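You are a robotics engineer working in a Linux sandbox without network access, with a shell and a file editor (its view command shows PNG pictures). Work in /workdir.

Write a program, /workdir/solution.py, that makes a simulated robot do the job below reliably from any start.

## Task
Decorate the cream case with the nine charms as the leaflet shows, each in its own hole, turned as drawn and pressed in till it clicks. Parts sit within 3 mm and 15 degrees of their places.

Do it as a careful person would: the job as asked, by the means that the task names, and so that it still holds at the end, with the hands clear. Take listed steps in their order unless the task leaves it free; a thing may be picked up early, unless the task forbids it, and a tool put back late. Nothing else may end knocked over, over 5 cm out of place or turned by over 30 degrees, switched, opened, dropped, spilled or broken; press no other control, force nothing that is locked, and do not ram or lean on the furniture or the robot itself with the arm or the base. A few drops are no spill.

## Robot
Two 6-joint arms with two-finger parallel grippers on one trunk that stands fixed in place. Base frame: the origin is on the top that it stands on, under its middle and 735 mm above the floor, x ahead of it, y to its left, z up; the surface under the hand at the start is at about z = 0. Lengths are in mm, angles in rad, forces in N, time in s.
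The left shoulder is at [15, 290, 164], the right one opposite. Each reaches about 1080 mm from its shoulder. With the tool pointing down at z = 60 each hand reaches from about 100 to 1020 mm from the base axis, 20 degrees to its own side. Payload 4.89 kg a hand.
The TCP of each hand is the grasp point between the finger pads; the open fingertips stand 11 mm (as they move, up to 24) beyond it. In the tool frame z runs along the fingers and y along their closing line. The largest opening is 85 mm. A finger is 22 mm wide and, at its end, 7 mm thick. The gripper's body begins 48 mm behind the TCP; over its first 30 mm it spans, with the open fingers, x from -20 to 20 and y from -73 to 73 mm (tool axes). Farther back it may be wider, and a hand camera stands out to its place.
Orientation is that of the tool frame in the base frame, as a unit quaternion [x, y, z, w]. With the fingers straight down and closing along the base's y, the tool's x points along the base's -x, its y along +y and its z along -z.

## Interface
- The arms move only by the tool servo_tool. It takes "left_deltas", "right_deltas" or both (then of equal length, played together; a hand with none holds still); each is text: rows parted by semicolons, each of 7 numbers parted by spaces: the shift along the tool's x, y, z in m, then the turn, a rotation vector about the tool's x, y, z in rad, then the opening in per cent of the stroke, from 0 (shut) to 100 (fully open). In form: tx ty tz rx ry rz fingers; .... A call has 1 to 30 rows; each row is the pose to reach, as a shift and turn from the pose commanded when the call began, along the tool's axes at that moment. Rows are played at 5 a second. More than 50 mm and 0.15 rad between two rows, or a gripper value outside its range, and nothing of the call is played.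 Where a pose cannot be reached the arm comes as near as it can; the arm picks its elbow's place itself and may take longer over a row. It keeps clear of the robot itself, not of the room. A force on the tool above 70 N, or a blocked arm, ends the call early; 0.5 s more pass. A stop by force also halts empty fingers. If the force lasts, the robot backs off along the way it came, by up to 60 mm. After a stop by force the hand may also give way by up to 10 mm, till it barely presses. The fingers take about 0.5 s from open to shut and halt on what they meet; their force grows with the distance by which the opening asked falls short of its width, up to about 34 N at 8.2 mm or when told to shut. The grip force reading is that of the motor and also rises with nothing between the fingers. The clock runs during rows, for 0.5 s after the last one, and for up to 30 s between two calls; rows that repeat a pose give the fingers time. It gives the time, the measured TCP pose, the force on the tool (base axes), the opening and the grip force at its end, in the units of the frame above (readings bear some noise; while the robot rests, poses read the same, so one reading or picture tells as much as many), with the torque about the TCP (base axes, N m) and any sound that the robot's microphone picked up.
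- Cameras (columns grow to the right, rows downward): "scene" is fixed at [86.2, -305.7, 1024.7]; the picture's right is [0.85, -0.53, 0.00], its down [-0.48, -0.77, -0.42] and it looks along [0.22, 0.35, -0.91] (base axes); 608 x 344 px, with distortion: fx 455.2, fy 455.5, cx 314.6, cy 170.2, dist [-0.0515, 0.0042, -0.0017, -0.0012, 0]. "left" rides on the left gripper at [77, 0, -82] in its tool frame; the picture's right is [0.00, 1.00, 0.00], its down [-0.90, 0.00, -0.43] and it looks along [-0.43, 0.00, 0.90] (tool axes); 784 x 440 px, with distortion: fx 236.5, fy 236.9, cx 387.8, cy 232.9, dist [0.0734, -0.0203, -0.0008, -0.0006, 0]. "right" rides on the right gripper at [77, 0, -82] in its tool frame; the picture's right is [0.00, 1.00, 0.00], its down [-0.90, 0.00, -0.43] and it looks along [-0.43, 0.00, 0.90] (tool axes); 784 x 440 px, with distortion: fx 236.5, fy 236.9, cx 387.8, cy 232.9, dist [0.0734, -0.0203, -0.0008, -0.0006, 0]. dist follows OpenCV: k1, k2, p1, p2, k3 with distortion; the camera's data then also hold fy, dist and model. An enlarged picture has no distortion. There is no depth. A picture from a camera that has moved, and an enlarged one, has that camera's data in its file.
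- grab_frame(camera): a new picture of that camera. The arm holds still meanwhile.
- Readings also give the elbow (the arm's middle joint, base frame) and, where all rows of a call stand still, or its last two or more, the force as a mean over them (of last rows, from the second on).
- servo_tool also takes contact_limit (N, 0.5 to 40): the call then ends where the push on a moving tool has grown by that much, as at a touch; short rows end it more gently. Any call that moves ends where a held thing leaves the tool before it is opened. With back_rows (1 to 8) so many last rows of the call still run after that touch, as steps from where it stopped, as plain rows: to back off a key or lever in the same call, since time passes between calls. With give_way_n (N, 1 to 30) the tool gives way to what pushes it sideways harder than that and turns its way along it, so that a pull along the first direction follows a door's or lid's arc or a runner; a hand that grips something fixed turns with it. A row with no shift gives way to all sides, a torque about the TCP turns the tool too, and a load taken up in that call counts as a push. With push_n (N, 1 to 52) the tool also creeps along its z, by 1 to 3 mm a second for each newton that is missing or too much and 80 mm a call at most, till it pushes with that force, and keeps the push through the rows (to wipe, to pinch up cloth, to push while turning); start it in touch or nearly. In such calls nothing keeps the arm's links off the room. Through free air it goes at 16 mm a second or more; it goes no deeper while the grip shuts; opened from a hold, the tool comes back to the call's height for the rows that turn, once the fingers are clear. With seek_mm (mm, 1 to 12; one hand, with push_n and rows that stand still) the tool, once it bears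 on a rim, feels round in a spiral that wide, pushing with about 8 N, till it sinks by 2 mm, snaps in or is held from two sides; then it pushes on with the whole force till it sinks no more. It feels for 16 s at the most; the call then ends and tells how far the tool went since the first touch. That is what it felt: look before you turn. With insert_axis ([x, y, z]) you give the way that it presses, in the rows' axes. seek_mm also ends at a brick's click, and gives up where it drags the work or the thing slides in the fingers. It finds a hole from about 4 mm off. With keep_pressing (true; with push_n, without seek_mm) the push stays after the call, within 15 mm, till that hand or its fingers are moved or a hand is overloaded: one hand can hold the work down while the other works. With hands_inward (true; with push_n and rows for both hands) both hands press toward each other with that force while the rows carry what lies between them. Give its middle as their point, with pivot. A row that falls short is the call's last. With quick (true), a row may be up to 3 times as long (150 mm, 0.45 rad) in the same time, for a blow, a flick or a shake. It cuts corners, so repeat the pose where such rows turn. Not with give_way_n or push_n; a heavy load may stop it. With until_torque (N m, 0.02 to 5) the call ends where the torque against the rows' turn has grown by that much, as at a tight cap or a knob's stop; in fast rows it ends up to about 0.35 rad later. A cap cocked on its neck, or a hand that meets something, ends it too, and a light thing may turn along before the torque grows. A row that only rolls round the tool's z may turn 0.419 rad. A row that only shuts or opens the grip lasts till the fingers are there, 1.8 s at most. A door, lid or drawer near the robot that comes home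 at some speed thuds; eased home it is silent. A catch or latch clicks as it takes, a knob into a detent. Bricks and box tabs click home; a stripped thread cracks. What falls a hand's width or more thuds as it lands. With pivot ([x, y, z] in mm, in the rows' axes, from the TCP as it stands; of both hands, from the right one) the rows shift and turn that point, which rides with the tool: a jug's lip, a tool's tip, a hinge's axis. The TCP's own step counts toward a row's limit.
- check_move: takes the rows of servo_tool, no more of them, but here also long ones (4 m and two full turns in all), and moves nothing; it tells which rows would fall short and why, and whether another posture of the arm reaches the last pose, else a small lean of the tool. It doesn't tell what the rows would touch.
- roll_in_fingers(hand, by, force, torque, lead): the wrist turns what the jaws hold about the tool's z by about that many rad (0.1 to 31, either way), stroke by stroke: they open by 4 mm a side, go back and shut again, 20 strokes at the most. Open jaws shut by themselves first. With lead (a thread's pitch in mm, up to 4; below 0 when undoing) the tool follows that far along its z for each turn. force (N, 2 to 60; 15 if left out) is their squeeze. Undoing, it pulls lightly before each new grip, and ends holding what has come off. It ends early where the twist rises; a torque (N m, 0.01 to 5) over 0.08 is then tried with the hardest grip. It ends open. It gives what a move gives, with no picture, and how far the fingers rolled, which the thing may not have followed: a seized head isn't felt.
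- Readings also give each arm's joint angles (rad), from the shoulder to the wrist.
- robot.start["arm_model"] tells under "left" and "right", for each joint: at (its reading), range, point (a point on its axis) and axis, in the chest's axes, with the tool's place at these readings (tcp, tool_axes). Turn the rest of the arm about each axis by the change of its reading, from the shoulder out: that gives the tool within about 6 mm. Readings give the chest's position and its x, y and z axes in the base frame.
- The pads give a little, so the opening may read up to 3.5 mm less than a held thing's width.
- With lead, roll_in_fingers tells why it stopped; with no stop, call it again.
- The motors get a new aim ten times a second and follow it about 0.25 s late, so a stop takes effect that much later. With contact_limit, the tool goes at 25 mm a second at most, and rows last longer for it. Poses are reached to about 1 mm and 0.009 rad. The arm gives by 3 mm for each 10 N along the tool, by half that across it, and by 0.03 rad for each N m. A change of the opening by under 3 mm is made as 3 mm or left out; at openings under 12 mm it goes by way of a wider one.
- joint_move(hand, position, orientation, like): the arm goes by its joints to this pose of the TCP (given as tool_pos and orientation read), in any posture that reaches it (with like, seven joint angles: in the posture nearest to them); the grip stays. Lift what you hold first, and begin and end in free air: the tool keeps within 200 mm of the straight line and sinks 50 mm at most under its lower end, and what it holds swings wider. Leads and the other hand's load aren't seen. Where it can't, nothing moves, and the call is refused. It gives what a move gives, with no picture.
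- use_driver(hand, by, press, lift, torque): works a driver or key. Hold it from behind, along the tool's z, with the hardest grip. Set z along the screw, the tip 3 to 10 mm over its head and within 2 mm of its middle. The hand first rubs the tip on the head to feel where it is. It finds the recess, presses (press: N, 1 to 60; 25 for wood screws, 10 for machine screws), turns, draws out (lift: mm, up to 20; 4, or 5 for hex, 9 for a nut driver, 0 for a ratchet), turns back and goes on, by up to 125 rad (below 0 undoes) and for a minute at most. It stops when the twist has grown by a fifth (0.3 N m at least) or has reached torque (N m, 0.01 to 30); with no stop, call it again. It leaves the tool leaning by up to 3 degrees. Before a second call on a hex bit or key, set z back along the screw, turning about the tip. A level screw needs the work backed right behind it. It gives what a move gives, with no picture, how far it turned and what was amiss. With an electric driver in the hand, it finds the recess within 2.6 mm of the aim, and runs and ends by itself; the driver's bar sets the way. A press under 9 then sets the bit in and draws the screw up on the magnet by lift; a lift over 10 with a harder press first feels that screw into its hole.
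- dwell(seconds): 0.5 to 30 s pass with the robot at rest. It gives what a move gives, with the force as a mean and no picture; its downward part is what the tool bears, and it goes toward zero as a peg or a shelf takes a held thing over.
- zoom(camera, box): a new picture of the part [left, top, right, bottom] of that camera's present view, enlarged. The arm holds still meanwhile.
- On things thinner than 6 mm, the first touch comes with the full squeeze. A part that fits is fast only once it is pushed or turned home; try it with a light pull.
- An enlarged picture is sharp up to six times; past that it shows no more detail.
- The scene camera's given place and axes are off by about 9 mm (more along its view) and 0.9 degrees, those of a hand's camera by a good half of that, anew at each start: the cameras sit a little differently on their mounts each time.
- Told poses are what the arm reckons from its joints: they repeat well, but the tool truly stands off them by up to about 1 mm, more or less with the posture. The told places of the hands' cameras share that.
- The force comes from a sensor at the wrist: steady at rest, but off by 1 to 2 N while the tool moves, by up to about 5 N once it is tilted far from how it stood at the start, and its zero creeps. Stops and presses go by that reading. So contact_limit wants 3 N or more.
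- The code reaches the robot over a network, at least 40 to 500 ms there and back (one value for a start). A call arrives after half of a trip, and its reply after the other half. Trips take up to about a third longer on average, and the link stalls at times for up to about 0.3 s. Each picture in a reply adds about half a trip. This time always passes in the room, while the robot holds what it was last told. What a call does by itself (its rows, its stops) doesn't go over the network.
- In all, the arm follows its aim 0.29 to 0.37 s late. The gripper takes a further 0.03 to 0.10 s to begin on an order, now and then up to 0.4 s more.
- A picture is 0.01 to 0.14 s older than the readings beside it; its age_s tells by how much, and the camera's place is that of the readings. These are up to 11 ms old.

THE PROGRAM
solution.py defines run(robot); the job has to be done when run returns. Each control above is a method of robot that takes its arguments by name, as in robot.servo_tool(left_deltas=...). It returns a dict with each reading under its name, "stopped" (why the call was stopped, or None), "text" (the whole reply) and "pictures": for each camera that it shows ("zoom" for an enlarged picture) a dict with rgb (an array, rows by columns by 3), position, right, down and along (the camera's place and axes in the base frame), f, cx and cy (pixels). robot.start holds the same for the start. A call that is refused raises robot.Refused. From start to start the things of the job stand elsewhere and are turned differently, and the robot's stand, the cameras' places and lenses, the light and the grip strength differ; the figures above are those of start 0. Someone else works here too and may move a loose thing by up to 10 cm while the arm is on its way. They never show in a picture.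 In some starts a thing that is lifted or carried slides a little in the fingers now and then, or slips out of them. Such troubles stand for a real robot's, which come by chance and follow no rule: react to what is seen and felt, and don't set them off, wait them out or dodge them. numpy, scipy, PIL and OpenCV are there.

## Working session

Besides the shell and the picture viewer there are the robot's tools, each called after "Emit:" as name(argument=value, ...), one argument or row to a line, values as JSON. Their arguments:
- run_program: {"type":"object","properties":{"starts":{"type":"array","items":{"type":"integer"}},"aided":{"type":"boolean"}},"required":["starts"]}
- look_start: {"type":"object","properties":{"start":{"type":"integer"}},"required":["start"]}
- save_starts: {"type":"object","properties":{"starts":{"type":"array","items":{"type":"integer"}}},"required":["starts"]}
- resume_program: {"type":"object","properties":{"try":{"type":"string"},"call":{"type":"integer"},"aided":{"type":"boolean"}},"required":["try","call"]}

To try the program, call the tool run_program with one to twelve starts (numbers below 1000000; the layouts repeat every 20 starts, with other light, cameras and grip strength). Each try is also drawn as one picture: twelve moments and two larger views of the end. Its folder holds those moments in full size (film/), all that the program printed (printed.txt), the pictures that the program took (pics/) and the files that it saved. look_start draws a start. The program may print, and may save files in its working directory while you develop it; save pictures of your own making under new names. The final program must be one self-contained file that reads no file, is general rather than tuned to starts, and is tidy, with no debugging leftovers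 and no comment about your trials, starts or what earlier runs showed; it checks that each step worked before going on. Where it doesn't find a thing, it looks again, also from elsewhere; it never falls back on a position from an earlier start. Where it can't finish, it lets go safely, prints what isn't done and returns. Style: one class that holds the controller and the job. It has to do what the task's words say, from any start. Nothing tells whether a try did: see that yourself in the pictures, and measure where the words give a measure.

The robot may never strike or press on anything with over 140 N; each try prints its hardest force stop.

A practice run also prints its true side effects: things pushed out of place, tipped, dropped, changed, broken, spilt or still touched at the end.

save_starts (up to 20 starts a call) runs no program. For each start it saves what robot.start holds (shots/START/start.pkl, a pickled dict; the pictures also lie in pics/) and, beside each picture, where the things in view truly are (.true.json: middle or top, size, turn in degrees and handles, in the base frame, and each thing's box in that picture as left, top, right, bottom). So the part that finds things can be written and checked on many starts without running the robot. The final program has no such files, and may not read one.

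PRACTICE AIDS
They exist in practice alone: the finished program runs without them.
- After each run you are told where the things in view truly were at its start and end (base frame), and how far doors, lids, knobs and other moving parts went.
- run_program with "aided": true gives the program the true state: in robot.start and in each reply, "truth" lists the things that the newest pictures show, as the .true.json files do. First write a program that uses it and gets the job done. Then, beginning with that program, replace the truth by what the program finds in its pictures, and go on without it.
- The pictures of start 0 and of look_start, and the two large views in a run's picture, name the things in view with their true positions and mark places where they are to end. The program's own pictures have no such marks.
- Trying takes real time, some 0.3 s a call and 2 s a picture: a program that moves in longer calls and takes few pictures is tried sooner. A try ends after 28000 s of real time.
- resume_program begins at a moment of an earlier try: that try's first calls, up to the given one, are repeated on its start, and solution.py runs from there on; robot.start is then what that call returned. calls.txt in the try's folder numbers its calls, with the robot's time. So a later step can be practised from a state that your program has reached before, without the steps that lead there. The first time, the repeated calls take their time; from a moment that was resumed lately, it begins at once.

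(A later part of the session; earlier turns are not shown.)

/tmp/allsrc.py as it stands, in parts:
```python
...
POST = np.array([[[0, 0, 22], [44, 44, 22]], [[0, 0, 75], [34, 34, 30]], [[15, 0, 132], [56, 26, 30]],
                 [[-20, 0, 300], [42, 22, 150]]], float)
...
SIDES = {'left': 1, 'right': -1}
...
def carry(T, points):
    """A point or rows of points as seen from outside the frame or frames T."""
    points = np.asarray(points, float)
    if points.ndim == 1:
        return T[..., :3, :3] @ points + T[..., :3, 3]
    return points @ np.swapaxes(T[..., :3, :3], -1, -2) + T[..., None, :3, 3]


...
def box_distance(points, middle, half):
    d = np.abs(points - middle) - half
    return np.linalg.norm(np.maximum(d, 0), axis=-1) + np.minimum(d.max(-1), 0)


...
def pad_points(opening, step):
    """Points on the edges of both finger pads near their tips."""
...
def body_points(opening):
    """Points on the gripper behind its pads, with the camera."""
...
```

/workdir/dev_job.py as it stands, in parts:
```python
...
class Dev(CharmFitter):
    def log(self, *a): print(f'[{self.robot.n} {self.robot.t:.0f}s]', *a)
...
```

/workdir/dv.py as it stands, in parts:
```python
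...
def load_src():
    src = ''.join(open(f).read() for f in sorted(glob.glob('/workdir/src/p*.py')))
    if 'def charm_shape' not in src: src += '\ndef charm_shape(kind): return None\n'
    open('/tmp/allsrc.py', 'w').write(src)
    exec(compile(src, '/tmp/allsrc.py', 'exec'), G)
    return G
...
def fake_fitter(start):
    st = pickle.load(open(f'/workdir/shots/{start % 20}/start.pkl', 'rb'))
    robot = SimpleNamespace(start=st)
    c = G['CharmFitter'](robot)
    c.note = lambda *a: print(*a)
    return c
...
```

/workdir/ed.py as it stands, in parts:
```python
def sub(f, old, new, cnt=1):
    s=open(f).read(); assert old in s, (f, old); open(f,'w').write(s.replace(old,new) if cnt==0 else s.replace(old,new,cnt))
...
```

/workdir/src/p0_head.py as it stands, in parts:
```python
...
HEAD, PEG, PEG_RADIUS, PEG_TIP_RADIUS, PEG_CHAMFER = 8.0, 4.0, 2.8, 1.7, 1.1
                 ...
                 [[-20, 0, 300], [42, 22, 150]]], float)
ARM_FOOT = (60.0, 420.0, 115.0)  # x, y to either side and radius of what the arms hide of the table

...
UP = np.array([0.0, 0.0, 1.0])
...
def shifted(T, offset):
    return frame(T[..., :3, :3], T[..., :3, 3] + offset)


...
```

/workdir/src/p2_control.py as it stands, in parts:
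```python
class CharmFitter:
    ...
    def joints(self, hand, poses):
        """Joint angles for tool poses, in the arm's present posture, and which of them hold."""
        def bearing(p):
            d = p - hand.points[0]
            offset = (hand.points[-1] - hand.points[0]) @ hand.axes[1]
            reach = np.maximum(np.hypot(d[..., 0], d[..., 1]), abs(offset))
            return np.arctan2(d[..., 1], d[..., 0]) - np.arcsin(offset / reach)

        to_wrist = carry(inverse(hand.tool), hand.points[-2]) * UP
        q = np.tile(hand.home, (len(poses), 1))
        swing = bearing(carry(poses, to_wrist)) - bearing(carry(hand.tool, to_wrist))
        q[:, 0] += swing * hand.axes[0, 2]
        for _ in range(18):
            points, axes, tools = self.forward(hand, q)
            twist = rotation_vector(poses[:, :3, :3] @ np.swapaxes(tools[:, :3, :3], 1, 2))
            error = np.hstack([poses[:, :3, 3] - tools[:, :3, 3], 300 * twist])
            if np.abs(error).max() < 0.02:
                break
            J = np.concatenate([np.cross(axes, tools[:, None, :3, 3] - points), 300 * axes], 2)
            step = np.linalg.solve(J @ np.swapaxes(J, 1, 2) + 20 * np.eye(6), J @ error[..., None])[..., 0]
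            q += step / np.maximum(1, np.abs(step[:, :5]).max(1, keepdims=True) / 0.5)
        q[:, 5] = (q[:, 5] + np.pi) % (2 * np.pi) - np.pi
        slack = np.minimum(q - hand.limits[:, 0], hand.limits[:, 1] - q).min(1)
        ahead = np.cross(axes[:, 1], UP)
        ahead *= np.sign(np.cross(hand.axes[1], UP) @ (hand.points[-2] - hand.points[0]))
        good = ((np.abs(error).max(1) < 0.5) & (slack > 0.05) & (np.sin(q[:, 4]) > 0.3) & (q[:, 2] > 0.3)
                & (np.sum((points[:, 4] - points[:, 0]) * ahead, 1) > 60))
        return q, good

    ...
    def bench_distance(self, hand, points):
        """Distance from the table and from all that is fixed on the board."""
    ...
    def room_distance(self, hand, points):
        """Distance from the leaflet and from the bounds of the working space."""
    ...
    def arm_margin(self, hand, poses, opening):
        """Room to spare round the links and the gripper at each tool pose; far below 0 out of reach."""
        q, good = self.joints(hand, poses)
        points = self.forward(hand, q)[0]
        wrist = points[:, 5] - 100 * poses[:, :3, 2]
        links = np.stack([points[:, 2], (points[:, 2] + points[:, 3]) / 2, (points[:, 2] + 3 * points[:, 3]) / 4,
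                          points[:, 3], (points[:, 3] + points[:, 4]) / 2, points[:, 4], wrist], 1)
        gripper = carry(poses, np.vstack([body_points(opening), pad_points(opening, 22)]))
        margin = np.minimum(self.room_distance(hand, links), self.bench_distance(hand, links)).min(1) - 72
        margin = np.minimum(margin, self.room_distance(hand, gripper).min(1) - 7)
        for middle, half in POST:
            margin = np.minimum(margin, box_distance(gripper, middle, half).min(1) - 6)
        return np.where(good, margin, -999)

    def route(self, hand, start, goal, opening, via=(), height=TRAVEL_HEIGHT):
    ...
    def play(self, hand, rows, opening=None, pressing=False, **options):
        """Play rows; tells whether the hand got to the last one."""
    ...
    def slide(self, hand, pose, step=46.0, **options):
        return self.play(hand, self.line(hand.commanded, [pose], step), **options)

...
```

```bash
cd /workdir && cat t31.py; cat dev_self.py; ls /tmp/X.pkl; cat dv.py; cat t27.py; cat t22.py; cat ed.py; ls runs | tail -20
```

```text
from dv import *
import re
from collections import Counter
globals().update(load_src())
np.set_printoptions(suppress=True,precision=2,linewidth=170)
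C=pickle.load(open('runs/020_start5/self.pkl','rb')); c=fake_fitter(5); cnt=Counter(); X=[]
for side,rows,text,o in C:
    h=c.hands[side]; m=re.search(r'\(row (\d+): ([^;]*); short by ([\d.]+)',text)
    k=len(rows)-1 if not m else int(m.group(1))-1
    q=c.joints(h,rows[k:k+1])[0]; P=c.forward(h,q)[0][0]
    why='ok' if 'every row is in reach' in text else (m.group(2) if m else text[:60]); cnt[side,why]+=1
    X.append((side,why,q[0],P,rows[k],float(m.group(3)) if m else 0))
print(cnt); print(c.hands['left'].points,c.hands['left'].limits)
pickle.dump(X,open('/tmp/X.pkl','wb'))
for side in SIDES:
    q3=np.array([x[2][2] for x in X if x[0]==side and x[1]=='ok']); print(side,'ok q3 top',np.sort(q3)[-12:])
    for why in {x[1] for x in X}-{'ok'}:
        L=[x for x in X if x[0]==side and x[1]==why]
        if L: print(side,why,'q3',np.sort([x[2][2] for x in L])[:25])

import pickle
def run(robot):
    c = CharmFitter(robot); c.rise(); rng = np.random.default_rng(1); out = []
    for h in c.hands.values():
        c.park(c.other(h)); c.travel(h, frame(pointing_down(), [330, 100 * h.sign, 150]), 26); n = 0
        while n < 500:
            lean, d, yaw = rng.uniform(0, 1.05), rng.uniform(0, 6.28), rng.uniform(-3.14, 3.14)
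            T = frame(turn(lean * np.array([np.cos(d), np.sin(d), 0])) @ pointing_down(yaw), [rng.uniform(70, 400), h.sign * rng.uniform(-120, 370), rng.uniform(25, 100)])
            if c.arm_margin(h, T[None], 24)[0] <= 0: continue
            rows = next(c.routes(h, h.commanded, T, 24), None)
            if rows is None: continue
            n += 1; rows = rows[np.unique(np.linspace(0, len(rows) - 1, 10).round().astype(int))]
            try: text = robot.check_move(**c.row_text(h, rows, 24))['text']
            except robot.Refused as e: text = 'REFUSED ' + str(e)
            out.append((h.side, rows, text, c.other(h).commanded))
    pickle.dump(out, open('self.pkl', 'wb'))
/tmp/X.pkl
# offline helpers
import pickle, glob, json, sys, time, numpy as np, cv2
from types import SimpleNamespace
G = {}
def load_src():
    src = ''.join(open(f).read() for f in sorted(glob.glob('/workdir/src/p*.py')))
    if 'def charm_shape' not in src: src += '\ndef charm_shape(kind): return None\n'
    open('/tmp/allsrc.py', 'w').write(src)
    exec(compile(src, '/tmp/allsrc.py', 'exec'), G)
    return G
def load_run(folder):
    S, T, H, leaflet = pickle.load(open(folder + '/shots.pkl', 'rb'))
    views = []
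    for d in S:
        v = SimpleNamespace(**d); v.rgb = d['rgb'].astype(np.float32); views.append(v)
    return views, T, H, leaflet
def fake_fitter(start):
    st = pickle.load(open(f'/workdir/shots/{start % 20}/start.pkl', 'rb'))
    robot = SimpleNamespace(start=st)
    c = G['CharmFitter'](robot)
    c.note = lambda *a: print(*a)
    return c
def save(name, img):
    cv2.imwrite('/workdir/v/' + name, cv2.cvtColor(np.clip(img, 0, 255).astype(np.uint8), cv2.COLOR_RGB2BGR))
FULL = ['006_start0','007_start1','009_start2','007_start3','009_start4','009_start5','009_start6','009_start7','007_start8','009_start9','009_start10','008_start11','010_start12','010_start13','010_start14','010_start15','010_start16','011_start17','008_start18','010_start19']
def as_view(d):
    v = SimpleNamespace(**d); v.rgb = d['rgb'].astype(np.float32); return v
def overlay(shape, pose, near, size=260):
    g = G; im = np.ascontiguousarray(np.clip(near.rgb, 0, 255)); im = cv2.resize(im, None, fx=2, fy=2)
    if pose is not None:
        eye = near.pose[:3, 3]
        e = shape.eyes.query(g['unit'](pose[:3, :3].T @ (eye - g['carry'](pose, g['MIDDLE']))))[1]
        P, Tn, L, O = [c[e] for c in shape.edges]
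        for p, l, o in zip(g['close_pixels'](near, g['carry'](pose, P)), L, O):
            if l > 0: cv2.circle(im, (int(2*p[1]+1), int(2*p[0]+1)), 3, (0, 255, 0) if o else (0, 255, 255), -1)
        for p in g['close_pixels'](near, g['carry'](pose, shape.peg[:12])): cv2.circle(im, (int(2*p[1]+1), int(2*p[0]+1)), 2, (255, 0, 255), -1)
    return cv2.resize(im[100:-100, 100:-100], (size, size), interpolation=cv2.INTER_AREA)
def truth_error(shape, pose, t):
    g = G
    lo, hi = shape.outline.min(0), shape.outline.max(0)
    best = None
    for flip, P in enumerate((pose, pose @ g['FLIP'])):
        tilt = np.degrees(np.arccos(np.clip(P[2, 2], -1, 1)))
        for k in range(shape.symmetry):
            Q = P @ g['frame'](g['spin'](k * 2 * np.pi / shape.symmetry))
            c = g['carry'](Q, [*((lo + hi) / 2), 2.0])
            yaw = np.degrees(np.arctan2(Q[1, 0], Q[0, 0]))
            dy = (yaw - t['yaw'] + 180) % 360 - 180
            e = np.linalg.norm(c - t['centre']) + abs(tilt - t.get('tilt', 0)) / 5 + abs(dy) / 20
            if best is None or e < best[0]: best = (e, flip, c - t['centre'], tilt - t.get('tilt', 0), dy)
    return best
ORDER = ['flower','star','heart','diamond','raindrop','clover','hexagon','sun','arrow']
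HOLE = dict(heart=0,star=1,flower=2,clover=3,raindrop=4,diamond=5,arrow=6,sun=7,hexagon=8)
from dv import *
globals().update(load_src())
from multiprocessing import Pool
CAL=pickle.load(open('cal.pkl','rb')); c=fake_fitter(0); c.leaflet=pickle.load(open('runs/'+FULL[0]+'/shots.pkl','rb'))[3]
for s,h in c.hands.items(): h.mount,h.board=CAL[0][s]
def stable(shape):
    rim=np.c_[shape.hull,np.zeros(len(shape.hull))]; P=np.vstack([rim,rim+HEAD*UP,shape.peg]); H=ConvexHull(P)
    com=np.array([0,-PEG_OFFSET.get(shape.kind,0)*0.94,3.65]); out=[]
    ups=sphere(600)
    for _ in range(400):
        low=P[(ups@P.T).argmin(1)]-com
        ups=unit(ups+0.002*(low-ups*np.sum(low*ups,1,keepdims=True)))
    for u in ups:
        tw=spin(np.arange(shape.symmetry)*2*np.pi/shape.symmetry)@u; tw=np.vstack([tw,tw*[-1,1,1]])
        for o in out:
            if (tw@o[0]).max()>np.cos(0.2): o[1]+=1; break
        else: out.append([u,1])
    return [o for o in out if o[1]>3]
def job(k):
    ch=c.charms[k]; ch.hole=HOLE[k]; out=[]; h=c.hands['right']
    for k2 in ORDER:
        o=c.charms[k2]; o.hole=HOLE[k2]; o.pose=inverse(h.board)@c.seats(h,o)[0] if ORDER.index(k2)<ORDER.index(k) else None
    for u,n in stable(ch.shape):
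        res=[]
        for yaw in (0,2,4):
            R=spin(yaw)@facing(u).T; ch.pose=frame(R,[5,-165,18-(ch.shape.points@R.T)[:,2].min()])
            g=c.pickings(h,ch,2.4,0.8); p=next(c.placings(h,ch,g,0.8),None) if len(g) else None
            if p is None: res.append('NONE'); continue
            gr,tool,final=p; base=ch.shape.grasps.merit[np.abs(ch.shape.grasps.tool-gr.tool).sum((1,2)).argmin()]
            t2=np.degrees(np.arccos((tool@inverse(gr.tool))[2,2].clip(-1,1))); pick=ch.pose@gr.tool
            res.append(f'{"HOLE" if final else "st%.0f"%t2} w{gr.width:.0f} g{base:.1f} r{c.clearance(h,ch,(h.board@pick)[None],np.array([gr.width]),2.4)[0]:.1f} ty{np.degrees(np.arcsin(abs(pick[2,1]))):.0f}')
        out.append(f'{k} tilt {np.degrees(np.arccos(u[2])):.0f} dir {np.degrees(np.arctan2(abs(u[0]),u[1])):.0f} p {n/6:.0f}%: '+' | '.join(res))
    return out
if __name__=='__main__':
    with Pool(2) as p: print(*sum(p.map(job,ORDER),[]),sep='\n')
from dv import *
globals().update(load_src())
from multiprocessing import Pool
D=pickle.load(open('set.pkl','rb')); R=pickle.load(open('fits.pkl','rb')); CAL=pickle.load(open('cal.pkl','rb'))
t=time.time(); c=fake_fitter(0); print('init',time.time()-t,{k:len(ch.shape.grasps) for k,ch in c.charms.items()})
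def job(n):
    out=[]
    c.leaflet=pickle.load(open('runs/'+FULL[n]+'/shots.pkl','rb'))[3]
    for s,h in c.hands.items(): h.mount,h.board=CAL[n][s]
    for k,ch in c.charms.items(): ch.pose=None; ch.hole=HOLE[k]
    side={}
    for e,r in zip(D,R):
        if e['start']==n and r['share']>0.7: c.charms[e['kind']].pose=inverse(e['board'])@r['pose']; side[e['kind']]=e['side']
    for k in ORDER:
        ch=c.charms[k]
        if ch.pose is not None:
            h=c.hands[side[k]]; t=time.time(); g=c.pickings(h,ch,2.4,0.8)
            p=next(c.placings(h,ch,g,0.8),None) if len(g) else None
            tilt=np.degrees(np.arccos(ch.pose[2,2]))
            if p is None: out.append((1,f'{n} {k} tilt {tilt:.0f} at {ch.pose[:3,3].round()} NO PLAN {len(g)}'))
            else:
                gr,tool,final=p; pick=h.board@ch.pose@gr.tool
                rp=c.clearance(h,ch,pick[None],np.array([gr.width]),2.4)[0]; rq=c.clearance(h,ch,tool[None],np.array([gr.width]),RELEASE_GAP)[0]
                base=ch.shape.grasps.merit[np.abs(ch.shape.grasps.tool-gr.tool).sum((1,2)).argmin()]
                lean=np.degrees(np.arccos(-pick[2,2])); l2=np.degrees(np.arccos(-tool[2,2])); t2=np.degrees(np.arccos((tool@inverse(gr.tool))[2,2].clip(-1,1)))
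                out.append((not final or base<3.3 or rp<1.5 or rq<1.3 or l2>25,f'{n} {k} tilt {tilt:.0f} {"HOLE" if final else "stand %.0f"%t2} w {gr.width:.1f} grip {base:.1f} room {rp:.1f}/{rq:.1f} lean {lean:.0f}/{l2:.0f} {time.time()-t:.1f}s'))
        ch.pose=inverse(c.hands['left'].board)@c.seats(c.hands['left'],ch)[0]
    return out
with Pool(2) as p: res=sum(p.map(job,range(20)),[])
print(len(res)); print(*[s for f,s in res if f],sep='\n'); print('--'); print(*[s for f,s in res if not f][:9],sep='\n')
def sub(f, old, new, cnt=1):
    s=open(f).read(); assert old in s, (f, old); open(f,'w').write(s.replace(old,new) if cnt==0 else s.replace(old,new,cnt))
def between(f, a, b, new):
    s=open(f).read(); i=s.index(a); j=s.index(b,i) if b else len(s); open(f,'w').write(s[:i]+new+s[j:])
009_start9
010_start12
010_start13
010_start14
010_start15
010_start16
010_start17
010_start19
011_start17
012_start17
013_start15
014_start0
015_start0
016_start0
017_start0
018_start0
018_start12
018_start5
019_start5
020_start5
```

```bash
cd /workdir && export OMP_NUM_THREADS=1 OPENBLAS_NUM_THREADS=1 && cat > t32.py <<'E'
import pickle,numpy as np
from collections import Counter
np.set_printoptions(suppress=True,precision=2,linewidth=190)
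X=pickle.load(open('/tmp/X.pkl','rb'))
print(Counter((x[0],x[1]) for x in X))
for x in sorted([x for x in X if x[1]!='ok' and x[2][2]<2.74],key=lambda x:(x[0],x[1],x[2][2])):
    print(x[0][0],x[1][:34],x[5],'q',x[2],'P3',x[3][3].round(),'P4',x[3][4].round(),'P5',x[3][5].round(),'tcp',x[4][:3,3].round())
E
python t32.py | head -90; python - <<'E'
import pickle,numpy as np
st=pickle.load(open('/workdir/shots/5/start.pkl','rb'))
print(st['arm_model']['left'])
E
```

```text
Counter({('left', 'ok'): 475, ('right', 'ok'): 470, ('right', "the arm would meet the robot's body"): 23, ('left', "the arm would meet the robot's body"): 21, ('right', 'the arm would meet the other arm'): 7, ('left', 'the arm would meet the other arm'): 4})
l the arm would meet the other arm 13.0 q [ 1.08  0.7   1.3   1.19  1.8  -1.2 ] P3 [ 352. -138.  322.] P4 [ 241. -199.  322.] P5 [ 259. -186.  182.] tcp [240. -82.  87.]
l the arm would meet the other arm 13.0 q [ 1.36  0.46  1.85  1.89  1.85 -1.97] P3 [154. -50. 282.] P4 [ 30. -77. 282.] P5 [  69. -123.  154.] tcp [ 96. -61.  29.]
l the arm would meet the other arm 29.0 q [ 1.3   0.57  1.85  2.24  2.55 -1.34] P3 [183. -52. 229.] P4 [ 60. -86. 229.] P5 [ 164. -149.  156.] tcp [ 274. -104.   78.]
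l the arm would meet the other arm 7.0 q [ 1.3   0.48  1.94  1.85  2.23 -1.79] P3 [177. -20. 249.] P4 [ 54. -55. 249.] P5 [124. -78. 128.] tcp [191.   3.  33.]
l the arm would meet the robot's bod 27.0 q [1.4  0.3  2.12 2.45 2.15 1.4 ] P3 [117.  39. 278.] P4 [ -8.  18. 278.] P5 [ 63. -75. 198.] tcp [141. -66.  79.]
l the arm would meet the robot's bod 4.0 q [1.32 0.45 2.14 2.69 2.54 1.42] P3 [150.  41. 211.] P4 [ 27.  10. 211.] P5 [132. -71. 164.] tcp [248. -50.  84.]
l the arm would meet the robot's bod 7.0 q [1.37 0.27 2.18 2.3  2.39 0.59] P3 [125.  61. 271.] P4 [  0.  36. 271.] P5 [ 89. -36. 188.] tcp [188.  -1.  92.]
l the arm would meet the robot's bod 11.0 q [ 0.31 -0.48  2.55  1.5   1.6   1.61] P3 [197. 369. 352.] P4 [159. 248. 352.] P5 [188. 241. 214.] tcp [116. 268.  94.]
l the arm would meet the robot's bod 28.0 q [-0.35 -0.49  2.57  1.29  1.46 -0.04] P3 [196. 462. 348.] P4 [240. 343. 348.] P5 [243. 332. 207.] tcp [154. 282. 108.]
l the arm would meet the robot's bod 9.0 q [-0.44 -0.57  2.58  1.46  1.37 -0.21] P3 [177. 467. 357.] P4 [230. 351. 356.] P5 [270. 348. 221.] tcp [217. 292. 102.]
l the arm would meet the robot's bod 13.0 q [-0.4  -0.42  2.59  1.5   1.5   0.18] P3 [201. 472. 329.] P4 [251. 356. 329.] P5 [268. 355. 189.] tcp [190. 311.  79.]
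l the arm would meet the robot's bod 9.0 q [ 0.1  -0.52  2.62  1.59  1.96 -0.54] P3 [185. 400. 335.] P4 [173. 274. 335.] P5 [218. 308. 206.] tcp [160. 367.  91.]
l the arm would meet the robot's bod 15.0 q [-0.65 -0.37  2.63  1.41  1.15  0.92] P3 [183. 505. 310.] P4 [260. 404. 310.] P5 [283. 369. 175.] tcp [241. 264.  89.]
l the arm would meet the robot's bod 8.0 q [ 0.28 -0.69  2.65  1.65  1.49  0.93] P3 [148. 388. 343.] P4 [113. 265. 343.] P5 [173. 240. 218.] tcp [128. 241.  83.]
l the arm would meet the robot's bod 13.0 q [ 0.41 -0.7   2.65  1.67  1.49 -1.8 ] P3 [140. 377. 343.] P4 [ 89. 261. 343.] P5 [148. 226. 219.] tcp [107. 232.  83.]
l the arm would meet the robot's bod 38.0 q [-0.44 -0.81  2.67  1.51  1.52  0.22] P3 [124. 442. 344.] P4 [178. 327. 344.] P5 [234. 348. 216.] tcp [193. 321.  83.]
l the arm would meet the robot's bod 19.0 q [ 1.36 -0.3   2.67  1.67  2.32 -0.73] P3 [ 84. 275. 288.] P4 [-40. 248. 288.] P5 [ 33. 235. 167.] tcp [112. 322.  88.]
l the arm would meet the robot's bod 28.0 q [ 0.35 -0.72  2.68  1.56  1.85 -0.35] P3 [136. 385. 334.] P4 [ 92. 266. 334.] P5 [152. 273. 206.] tcp [115. 328.  81.]
r the arm would meet the other arm 7.0 q [1.21 0.59 1.59 1.6  2.27 2.92] P3 [250. 104. 292.] P4 [131. 149. 292.] P5 [206. 165. 173.] tcp [271.  77.  82.]
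r the arm would meet the other arm 10.0 q [ 1.21  0.61  1.6   1.78  2.35 -0.99] P3 [249. 104. 279.] P4 [130. 149. 279.] P5 [218. 182. 172.] tcp [296. 107.  80.]
r the arm would meet the other arm 5.0 q [1.34 0.43 1.75 1.57 2.18 2.27] P3 [166.  68. 324.] P4 [ 42.  97. 324.] P5 [106. 117. 199.] tcp [171.  34. 104.]
r the arm would meet the other arm 4.0 q [1.27 0.36 1.8  1.81 1.63 2.96] P3 [192.  37. 344.] P4 [ 71.  74. 344.] P5 [ 94. 129. 216.] tcp [87. 80. 83.]
r the arm would meet the other arm 42.0 q [ 1.24  0.59  1.8   1.77  2.47 -1.61] P3 [219.  57. 230.] P4 [ 99.  99. 230.] P5 [188. 116. 121.] tcp [276.  31.  49.]
r the arm would meet the other arm 13.0 q [1.4  0.49 1.86 2.14 2.38 2.36] P3 [133.  53. 265.] P4 [  7.  74. 265.] P5 [ 93. 145. 178.] tcp [191. 108.  82.]
r the arm would meet the other arm 29.0 q [ 1.25  0.52  1.88  1.96  2.33 -1.28] P3 [204.  34. 243.] P4 [ 83.  75. 243.] P5 [167. 109. 134.] tcp [246.  36.  41.]
r the arm would meet the robot's bod 23.0 q [1.38 0.47 1.97 1.95 2.4  2.03] P3 [140.  19. 245.] P4 [ 15.  44. 245.] P5 [ 99.  86. 139.] tcp [193.  22.  54.]
r the arm would meet the robot's bod 4.0 q [1.37 0.34 2.03 2.21 2.37 1.85] P3 [137. -13. 281.] P4 [ 12.  13. 281.] P5 [100.  83. 195.] tcp [196.  47.  98.]
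r the arm would meet the robot's bod 43.0 q [1.4  0.44 2.13 2.95 2.33 0.3 ] P3 [120. -30. 218.] P4 [ -6.  -9. 218.] P5 [ 82.  98. 188.] tcp [185. 119.  92.]
r the arm would meet the robot's bod 14.0 q [0.95 0.06 2.48 1.57 1.99 2.12] P3 [ 197. -217.  265.] P4 [  94. -143.  265.] P5 [ 116. -182.  131.] tcp [ 101. -303.   58.]
r the arm would meet the robot's bod 16.0 q [-0.42 -0.2   2.53  1.38  1.54  2.66] P3 [ 245. -495.  310.] P4 [ 297. -379.  310.] P5 [ 277. -367.  171.] tcp [ 174. -316.   88.]
r the arm would meet the robot's bod 20.0 q [-0.01 -0.52  2.55  1.4   1.64  0.88] P3 [ 199. -415.  360.] P4 [ 201. -288.  360.] P5 [ 224. -295.  220.] tcp [ 142. -304.  105.]
r the arm would meet the robot's bod 35.0 q [ 0.2  -0.24  2.58  1.4   1.77  1.13] P3 [ 236. -378.  304.] P4 [ 211. -253.  304.] P5 [ 194. -277.  165.] tcp [  89. -327.   84.]
r the arm would meet the robot's bod 9.0 q [-0.1  -0.4   2.59  1.48  1.35 -0.82] P3 [ 215. -428.  329.] P4 [ 227. -301.  329.] P5 [ 241. -281.  189.] tcp [ 154. -242.   84.]
r the arm would meet the robot's bod 23.0 q [-0.54 -0.42  2.59  1.32  1.47 -0.52] P3 [ 192. -492.  333.] P4 [ 258. -383.  333.] P5 [ 257. -371.  192.] tcp [ 174. -305.   97.]
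r the arm would meet the robot's bod 22.0 q [ 0.07 -0.55  2.6   1.5   1.63  2.26] P3 [ 184. -404.  346.] P4 [ 175. -277.  346.] P5 [ 209. -281.  208.] tcp [ 136. -294.   87.]
r the arm would meet the robot's bod 8.0 q [ 0.4  -0.61  2.61  1.56  1.76 -0.71] P3 [ 162. -369.  351.] P4 [ 112. -252.  351.] P5 [ 165. -251.  220.] tcp [ 122. -299.   93.]
r the arm would meet the robot's bod 13.0 q [-0.54 -0.74  2.62  1.63  1.47 -2.  ] P3 [ 138. -458.  358.] P4 [ 203. -349.  358.] P5 [ 270. -377.  237.] tcp [ 246. -347.  100.]
r the arm would meet the robot's bod 23.0 q [ 0.42 -0.7   2.63  1.57  1.71 -1.43] P3 [ 142. -376.  350.] P4 [  90. -260.  350.] P5 [ 149. -248.  222.] tcp [ 112. -286.   90.]
r the arm would meet the robot's bod 20.0 q [ 0.52 -0.67  2.64  1.59  1.6  -1.02] P3 [ 141. -366.  344.] P4 [  78. -256.  344.] P5 [ 128. -231.  214.] tcp [  83. -261.   82.]
r the arm would meet the robot's bod 22.0 q [-0.47 -0.71  2.65  1.65  1.56 -1.8 ] P3 [ 141. -454.  344.] P4 [ 199. -341.  344.] P5 [ 260. -370.  219.] tcp [ 224. -350.   83.]
{'at': [0.41172, 0.26651, 0.0, 1.40185, 1.66871, 1.57045, 0.4119], 'range': [[-2.96706, 2.96706], [-1.65806, 1.95477], [0.0, 0.0], [0.03491, 2.86234], [-1.15192, 4.76475], [-2.96706, 2.96706], [-3.05433, 3.05433]], 'point': [[60.0, 420.0, 0.0], [4.8, 293.5, 0.0], [4.8, 293.5, 0.0], [159.7, 368.8, 410.0], [517.3, 212.7, 371.9], [466.5, 96.3, 371.9], [558.1, 56.2, 271.9]], 'axis': [[0.0, 0.0, -1.0], [0.4002, 0.9164, 0.0], [0.0, 0.0, 0.0], [0.4002, 0.9164, 0.0], [-0.4002, -0.9164, 0.0], [0.9164, -0.4002, 0.0004], [-0.0002, 0.0005, 1.0]], 'slides': [False, False, False, False, False, False, False], 'tcp': [558.1, 56.1, 129.9], 'tool_axes': [[-1.0, -0.0002, -0.0002], [-0.0002, 1.0, -0.0005], [0.0002, -0.0005, -1.0]]}
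```

```bash
cd /workdir && export OMP_NUM_THREADS=1 OPENBLAS_NUM_THREADS=1 && cat > t33.py <<'E'
from dv import *
globals().update(load_src())
np.set_printoptions(suppress=True,precision=0,linewidth=190)
X=pickle.load(open('/tmp/X.pkl','rb'))
def seg(p,a,b):
    t=np.clip((p-a)@(b-a)/((b-a)@(b-a)),0,1); return np.linalg.norm(p-a-t[:,None]*(b-a),axis=1)
F=[]
for side,why,q,P,T,short in X:
    s=SIDES[side]
    g=carry(T,np.vstack([body_points(24),pad_points(24,22)]))
    wrist=P[5]-100*T[:3,2]
    links=np.array([(P[2]+3*P[3])/4,P[3],(P[3]+P[4])/2,P[4],wrist,P[5]])
    base=P[0]
    f=[q[2]*100, seg(g,P[0],P[1]).min(), seg(g,P[0]*[1,1,0],P[0]).min(), seg(g,P[1],P[2]).min(),
       seg(links[1:],P[0],P[1]).min(), seg(links[1:],P[1],P[2]).min(),
       min(box_distance(links,m,h).min() for m,h in POST), seg(links,P[0]*[1,-1,1],np.array([15,-290*s,164])).min()]
    F.append(f)
F=np.array(F); ok=np.array([x[1]=='ok' for x in X])
print('names q3 g-shoulder g-foot g-upper l-shoulder l-upper l-post l-other')
for j in range(8): print(j,np.sort(F[ok,j])[:14] if j else np.sort(F[ok,j])[-14:])
for x,f in zip(X,F):
    if x[1]!='ok': print(x[0][0],x[1][19:30],x[5],f)
E
python t33.py
```

```text
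names q3 g-shoulder g-foot g-upper l-shoulder l-upper l-post l-other
0 [277. 277. 277. 277. 277. 277. 277. 277. 277. 278. 278. 278. 279. 279.]
1 [ 81.  81.  82.  84.  85.  85.  88.  89.  90.  91.  94.  94. 102. 102.]
2 [ 90. 108. 109. 119. 124. 125. 127. 131. 134. 134. 134. 135. 136. 136.]
3 [ 81.  82.  82.  84.  85.  88.  89.  90.  91.  94. 102. 102. 104. 104.]
4 [145. 145. 148. 150. 151. 152. 153. 153. 153. 153. 155. 155. 155. 155.]
5 [134. 134. 139. 140. 141. 141. 142. 142. 142. 143. 143. 143. 144. 144.]
6 [15. 21. 26. 27. 29. 30. 33. 38. 38. 39. 39. 39. 42. 45.]
7 [173. 176. 178. 186. 187. 188. 191. 192. 193. 195. 197. 204. 212. 214.]
l the robot's 7.0 [278. 156. 197. 156. 150. 139. 415. 725.]
l the other a 7.0 [194. 403. 402. 383. 463. 366.  46. 169.]
l the robot's 9.0 [258.  63. 146.  63. 171. 171. 383. 689.]
l the robot's 10.0 [279. 107. 169. 107. 145. 134. 168. 481.]
l the robot's 13.0 [259.  61. 120.  61. 168. 168. 385. 693.]
l the robot's 4.0 [214. 429. 425. 402. 392. 329.   5. 214.]
l the robot's 15.0 [263.  51. 159.  51. 152. 152. 404. 712.]
l the other a 13.0 [185. 439. 443. 411. 494. 378.  56. 150.]
l the robot's 28.0 [268.  37.  67.  65. 143. 147. 254. 565.]
l the robot's 14.0 [278.  50. 172.  50. 111. 111. 398. 733.]
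l the robot's 9.0 [262.  78.  87.  81. 174. 179. 294. 610.]
l the robot's 8.0 [265.  68. 127.  70. 167. 167. 243. 555.]
l the robot's 27.0 [212. 418. 419. 413. 402. 335.  -4. 223.]
l the robot's 19.0 [267.  75.  78. 120. 175. 178. 152. 469.]
l the robot's 4.0 [279.  80.  78. 143. 147. 136. 165. 481.]
l the robot's 28.0 [257.  56. 108.  54. 148. 148. 354. 664.]
l the robot's 7.0 [218. 349. 354. 344. 380. 322.  14. 247.]
l the robot's 13.0 [265.  67. 134.  67. 168. 168. 222. 536.]
l the robot's 17.0 [281. 117. 144. 124. 139. 128. 227. 535.]
l the robot's 11.0 [255.  76. 134.  78. 183. 183. 250. 561.]
l the robot's 38.0 [267.  28. 102.  28. 138. 138. 342. 663.]
l the other a 13.0 [130. 501. 501. 390. 628. 392. 248. 266.]
l the robot's 5.0 [279. 211. 248. 211. 146. 135. 279. 591.]
l the other a 29.0 [185. 497. 496. 435. 492. 378.  75. 138.]
l the robot's 16.0 [279. 173. 145. 199. 145. 135. 134. 452.]
r the robot's 23.0 [263.  58. 109.  60. 162. 163. 243. 557.]
r the robot's 7.0 [278. 157. 143. 180. 149. 138. 182. 491.]
r the robot's 8.0 [279. 165. 225. 165. 148. 137. 390. 700.]
r the robot's 20.0 [264.  58.  96.  58. 160. 160. 219. 535.]
r the robot's 11.0 [274.  67. 187.  67. 135. 135. 257. 568.]
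r the robot's 16.0 [253.  78. 126.  78. 177. 177. 398. 707.]
r the robot's 22.0 [260.  61. 127.  61. 165. 165. 293. 604.]
r the other a 5.0 [175. 432. 435. 389. 524. 386.  77. 160.]
r the robot's 11.0 [280. 142. 201. 142. 143. 132. 358. 666.]
r the other a 4.0 [180. 458. 475. 426. 509. 383.  71. 187.]
r the robot's 9.0 [259.  63. 118.  66. 170. 170. 308. 615.]
r the robot's 43.0 [213. 433. 433. 412. 398. 333. -13. 205.]
r the robot's 23.0 [197. 413. 410. 394. 454. 362.  22. 164.]
r the robot's 23.0 [259.  52. 105.  50. 146. 146. 393. 704.]
r the robot's 6.0 [278.  93. 138.  96. 150. 139. 281. 597.]
r the robot's 4.0 [203. 419. 419. 406. 431. 351.  -9. 207.]
r the robot's 14.0 [248. 121.  92. 131. 228. 233.  93. 403.]
r the robot's 8.0 [261.  72.  96.  72. 172. 174. 247. 557.]
r the robot's 35.0 [258.  47.  67.  68. 159. 161. 279. 592.]
r the other a 7.0 [159. 518. 512. 434. 572. 392. 167. 175.]
r the other a 10.0 [160. 525. 526. 429. 569. 392. 167. 174.]
r the robot's 20.0 [255.  61. 108.  71. 172. 172. 315. 624.]
r the robot's 7.0 [279. 113. 187. 113. 148. 137. 321. 623.]
r the other a 42.0 [180. 457. 454. 410. 508. 382. 104. 159.]
r the robot's 46.0 [279. 249. 297. 243. 146. 136. 195. 479.]
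r the robot's 22.0 [265.  62. 122.  62. 165. 165. 365. 681.]
r the other a 13.0 [186. 486. 484. 439. 490. 377.  52. 144.]
r the other a 29.0 [188. 447. 445. 414. 483. 375.  81. 166.]
r the robot's 15.0 [281. 191. 246. 191. 139. 128. 275. 576.]
r the robot's 13.0 [262.  70. 133.  70. 175. 175. 374. 694.]
```

```bash
cd /workdir && export OMP_NUM_THREADS=1 OPENBLAS_NUM_THREADS=1 && cat > /tmp/e1.py <<'E'
from ed import *
sub('src/p2_control.py', """(np.sin(q[:, 4]) > 0.3) & (q[:, 2] > 0.3)
                & (np.sum(""", """(np.sin(q[:, 4]) > 0.3)
                & (q[:, 2] > 0.3) & (q[:, 2] < 2.74) & (np.sum(""")
sub('src/p2_control.py', """        margin = np.minimum(self.room_distance(hand, links), self.bench_distance(hand, links)).min(1) - 72
        margin = np.minimum(margin, self.room_distance(hand, gripper).min(1) - 7)
        for middle, half in POST:
            margin = np.minimum(margin, box_distance(gripper, middle, half).min(1) - 6)
        return np.where(good, margin, -999)
""", """        margins = [self.room_distance(hand, links) - 72, self.bench_distance(hand, links) - 72,
                   self.room_distance(hand, gripper) - 7,
                   np.linalg.norm(gripper - points[:, 1:2], axis=-1) - 84,
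                   np.linalg.norm((gripper - hand.points[0])[..., :2], axis=-1) - 98,
                   np.linalg.norm(links - SHOULDER * [1, -hand.sign, 1], axis=-1) - 190]
        for middle, half in POST:
            margins += [box_distance(gripper, middle, half) - 6, box_distance(links, middle, half) - 25]
        return np.where(good, np.hstack(margins).min(1), -999)
""")
sub('src/p0_head.py', "ARM_FOOT = (60.0", "SHOULDER = np.array([15.0, 290.0, 164.0])\nARM_FOOT = (60.0")
E
python /tmp/e1.py 2>&1 || PYTHONPATH=. python /tmp/e1.py
cat > t34.py <<'E'
from dv import *
globals().update(load_src())
from collections import Counter
X=pickle.load(open('/tmp/X.pkl','rb')); c=fake_fitter(5); cnt=Counter()
for side,why,q,P,T,short in X:
    cnt[why[:32], c.arm_margin(c.hands[side],T[None],24)[0]>0]+=1
print(cnt)
E
python t34.py
cat dev_job.py > dev_tmp.py; cat >> dev_tmp.py <<'E'
class Dev(Dev):
    k = 0
    def enter(self, hand, tool):
        self.k += 1; a = self.k * 2.4; off = np.array([np.cos(a), np.sin(a), 0]) * (1.8 + 0.4 * (self.k % 3))
        t2 = shifted(tool, off)
        self.slide(hand, shifted(t2, (PEG + 2.5) * UP), 5, contact_limit=6)
        self.slide(hand, shifted(t2, -UP), 1.5, pressing=True, contact_limit=8)
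        self.log('  OFF', off.round(1), (hand.measured - tool)[:3, 3].round(1), hand.force)
        if hand.measured[2, 3] - tool[2, 3] > 2.3:
            t0 = self.robot.t
            self.play(hand, [hand.commanded] * 2, pressing=True, push_n=20, seek_mm=3, insert_axis=[float(v) for v in -tool[2, :3]])
            self.log('  SEEK', round(self.robot.t - t0, 1), (hand.measured - tool)[:3, 3].round(1), hand.force, ' '.join(l for l in self.reply['text'].splitlines() if not l.startswith(('left', 'right', 'chest', 'time'))))
            hand.commanded = hand.measured; m = hand.measured
            self.play(hand, [hand.commanded] * 2, pressing=True)
            self.log('  AFTER', (hand.measured - m)[:3, 3].round(1), hand.force)
        return hand.measured[2, 3] - tool[2, 3] < 2.3
    def push_home(self, hand, tool):
        return super().push_home(hand, shifted(tool, (hand.measured - tool)[:3, 3] * [1, 1, 0]))
E
./mk.sh dev_tmp.py
```

```text
Counter({('ok', np.True_): 902, ("the arm would meet the robot's b", np.False_): 44, ('ok', np.False_): 43, ('the arm would meet the other arm', np.False_): 9, ('the arm would meet the other arm', np.True_): 2})
```

Emit:
run_program(
  starts=[0],
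  aided=true,
)

```text
start 0: the program ran to its end; ended at 953 s after 782 calls; force stops 0; side effects: none; picture: runs/021_start0/film.png
truly, at the start (base frame, mm): red heart charm middle [269.0, -221.0, 12.0], turned 148.0 degrees; yellow star charm middle [282.0, 242.0, 12.0], turned 9.0 degrees; pink flower charm middle [209.0, 171.0, 12.0], turned -147.0 degrees; green clover charm middle [403.0, 223.0, 14.0], turned 154.0 degrees; blue raindrop charm middle [336.0, -214.0, 12.0], turned 176.0 degrees; purple diamond charm middle [413.0, 261.0, 12.0], turned -107.0 degrees; black arrow charm middle [451.0, -161.0, 14.0], turned 54.0 degrees; orange sun charm middle [240.0, 264.0, 12.0], turned 103.0 degrees; teal hexagon charm middle [215.0, -19.0, 12.0], turned 46.0 degrees; charm case leaflet middle [642.0, -65.0, 133.0], turned -84.0 degrees; cream charm case middle [340.0, 5.0, 25.0], turned -90.0 degrees; charm stand middle [345.0, 163.0, 12.0], turned -90.0 degrees; steel case form middle [340.0, 5.0, 17.0], turned -90.0 degrees; charm case board middle [340.0, 5.0, 3.0], turned -90.0 degrees; charm stand middle [345.0, -152.0, 12.0], turned -90.0 degrees
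truly, at the end (base frame, mm): red heart charm middle [374.0, 28.0, 34.0], turned -91.0 degrees; yellow star charm middle [344.0, 174.0, 24.0], turned 75.0 degrees; pink flower charm middle [355.0, 6.0, 34.0], turned -151.0 degrees; green clover charm middle [336.0, 28.0, 34.0], turned 0.0 degrees; blue raindrop charm middle [337.0, -16.0, 34.0], turned -90.0 degrees; purple diamond charm middle [317.0, 6.0, 34.0], turned -88.0 degrees; black arrow charm middle [299.0, 28.0, 34.0], turned -90.0 degrees; orange sun charm middle [298.0, -16.0, 34.0], turned -60.0 degrees; teal hexagon charm middle [281.0, 6.0, 34.0], turned 150.0 degrees; charm stand middle [345.0, 163.0, 12.0], turned -90.0 degrees; charm stand middle [345.0, -152.0, 12.0], turned -90.0 degrees
```

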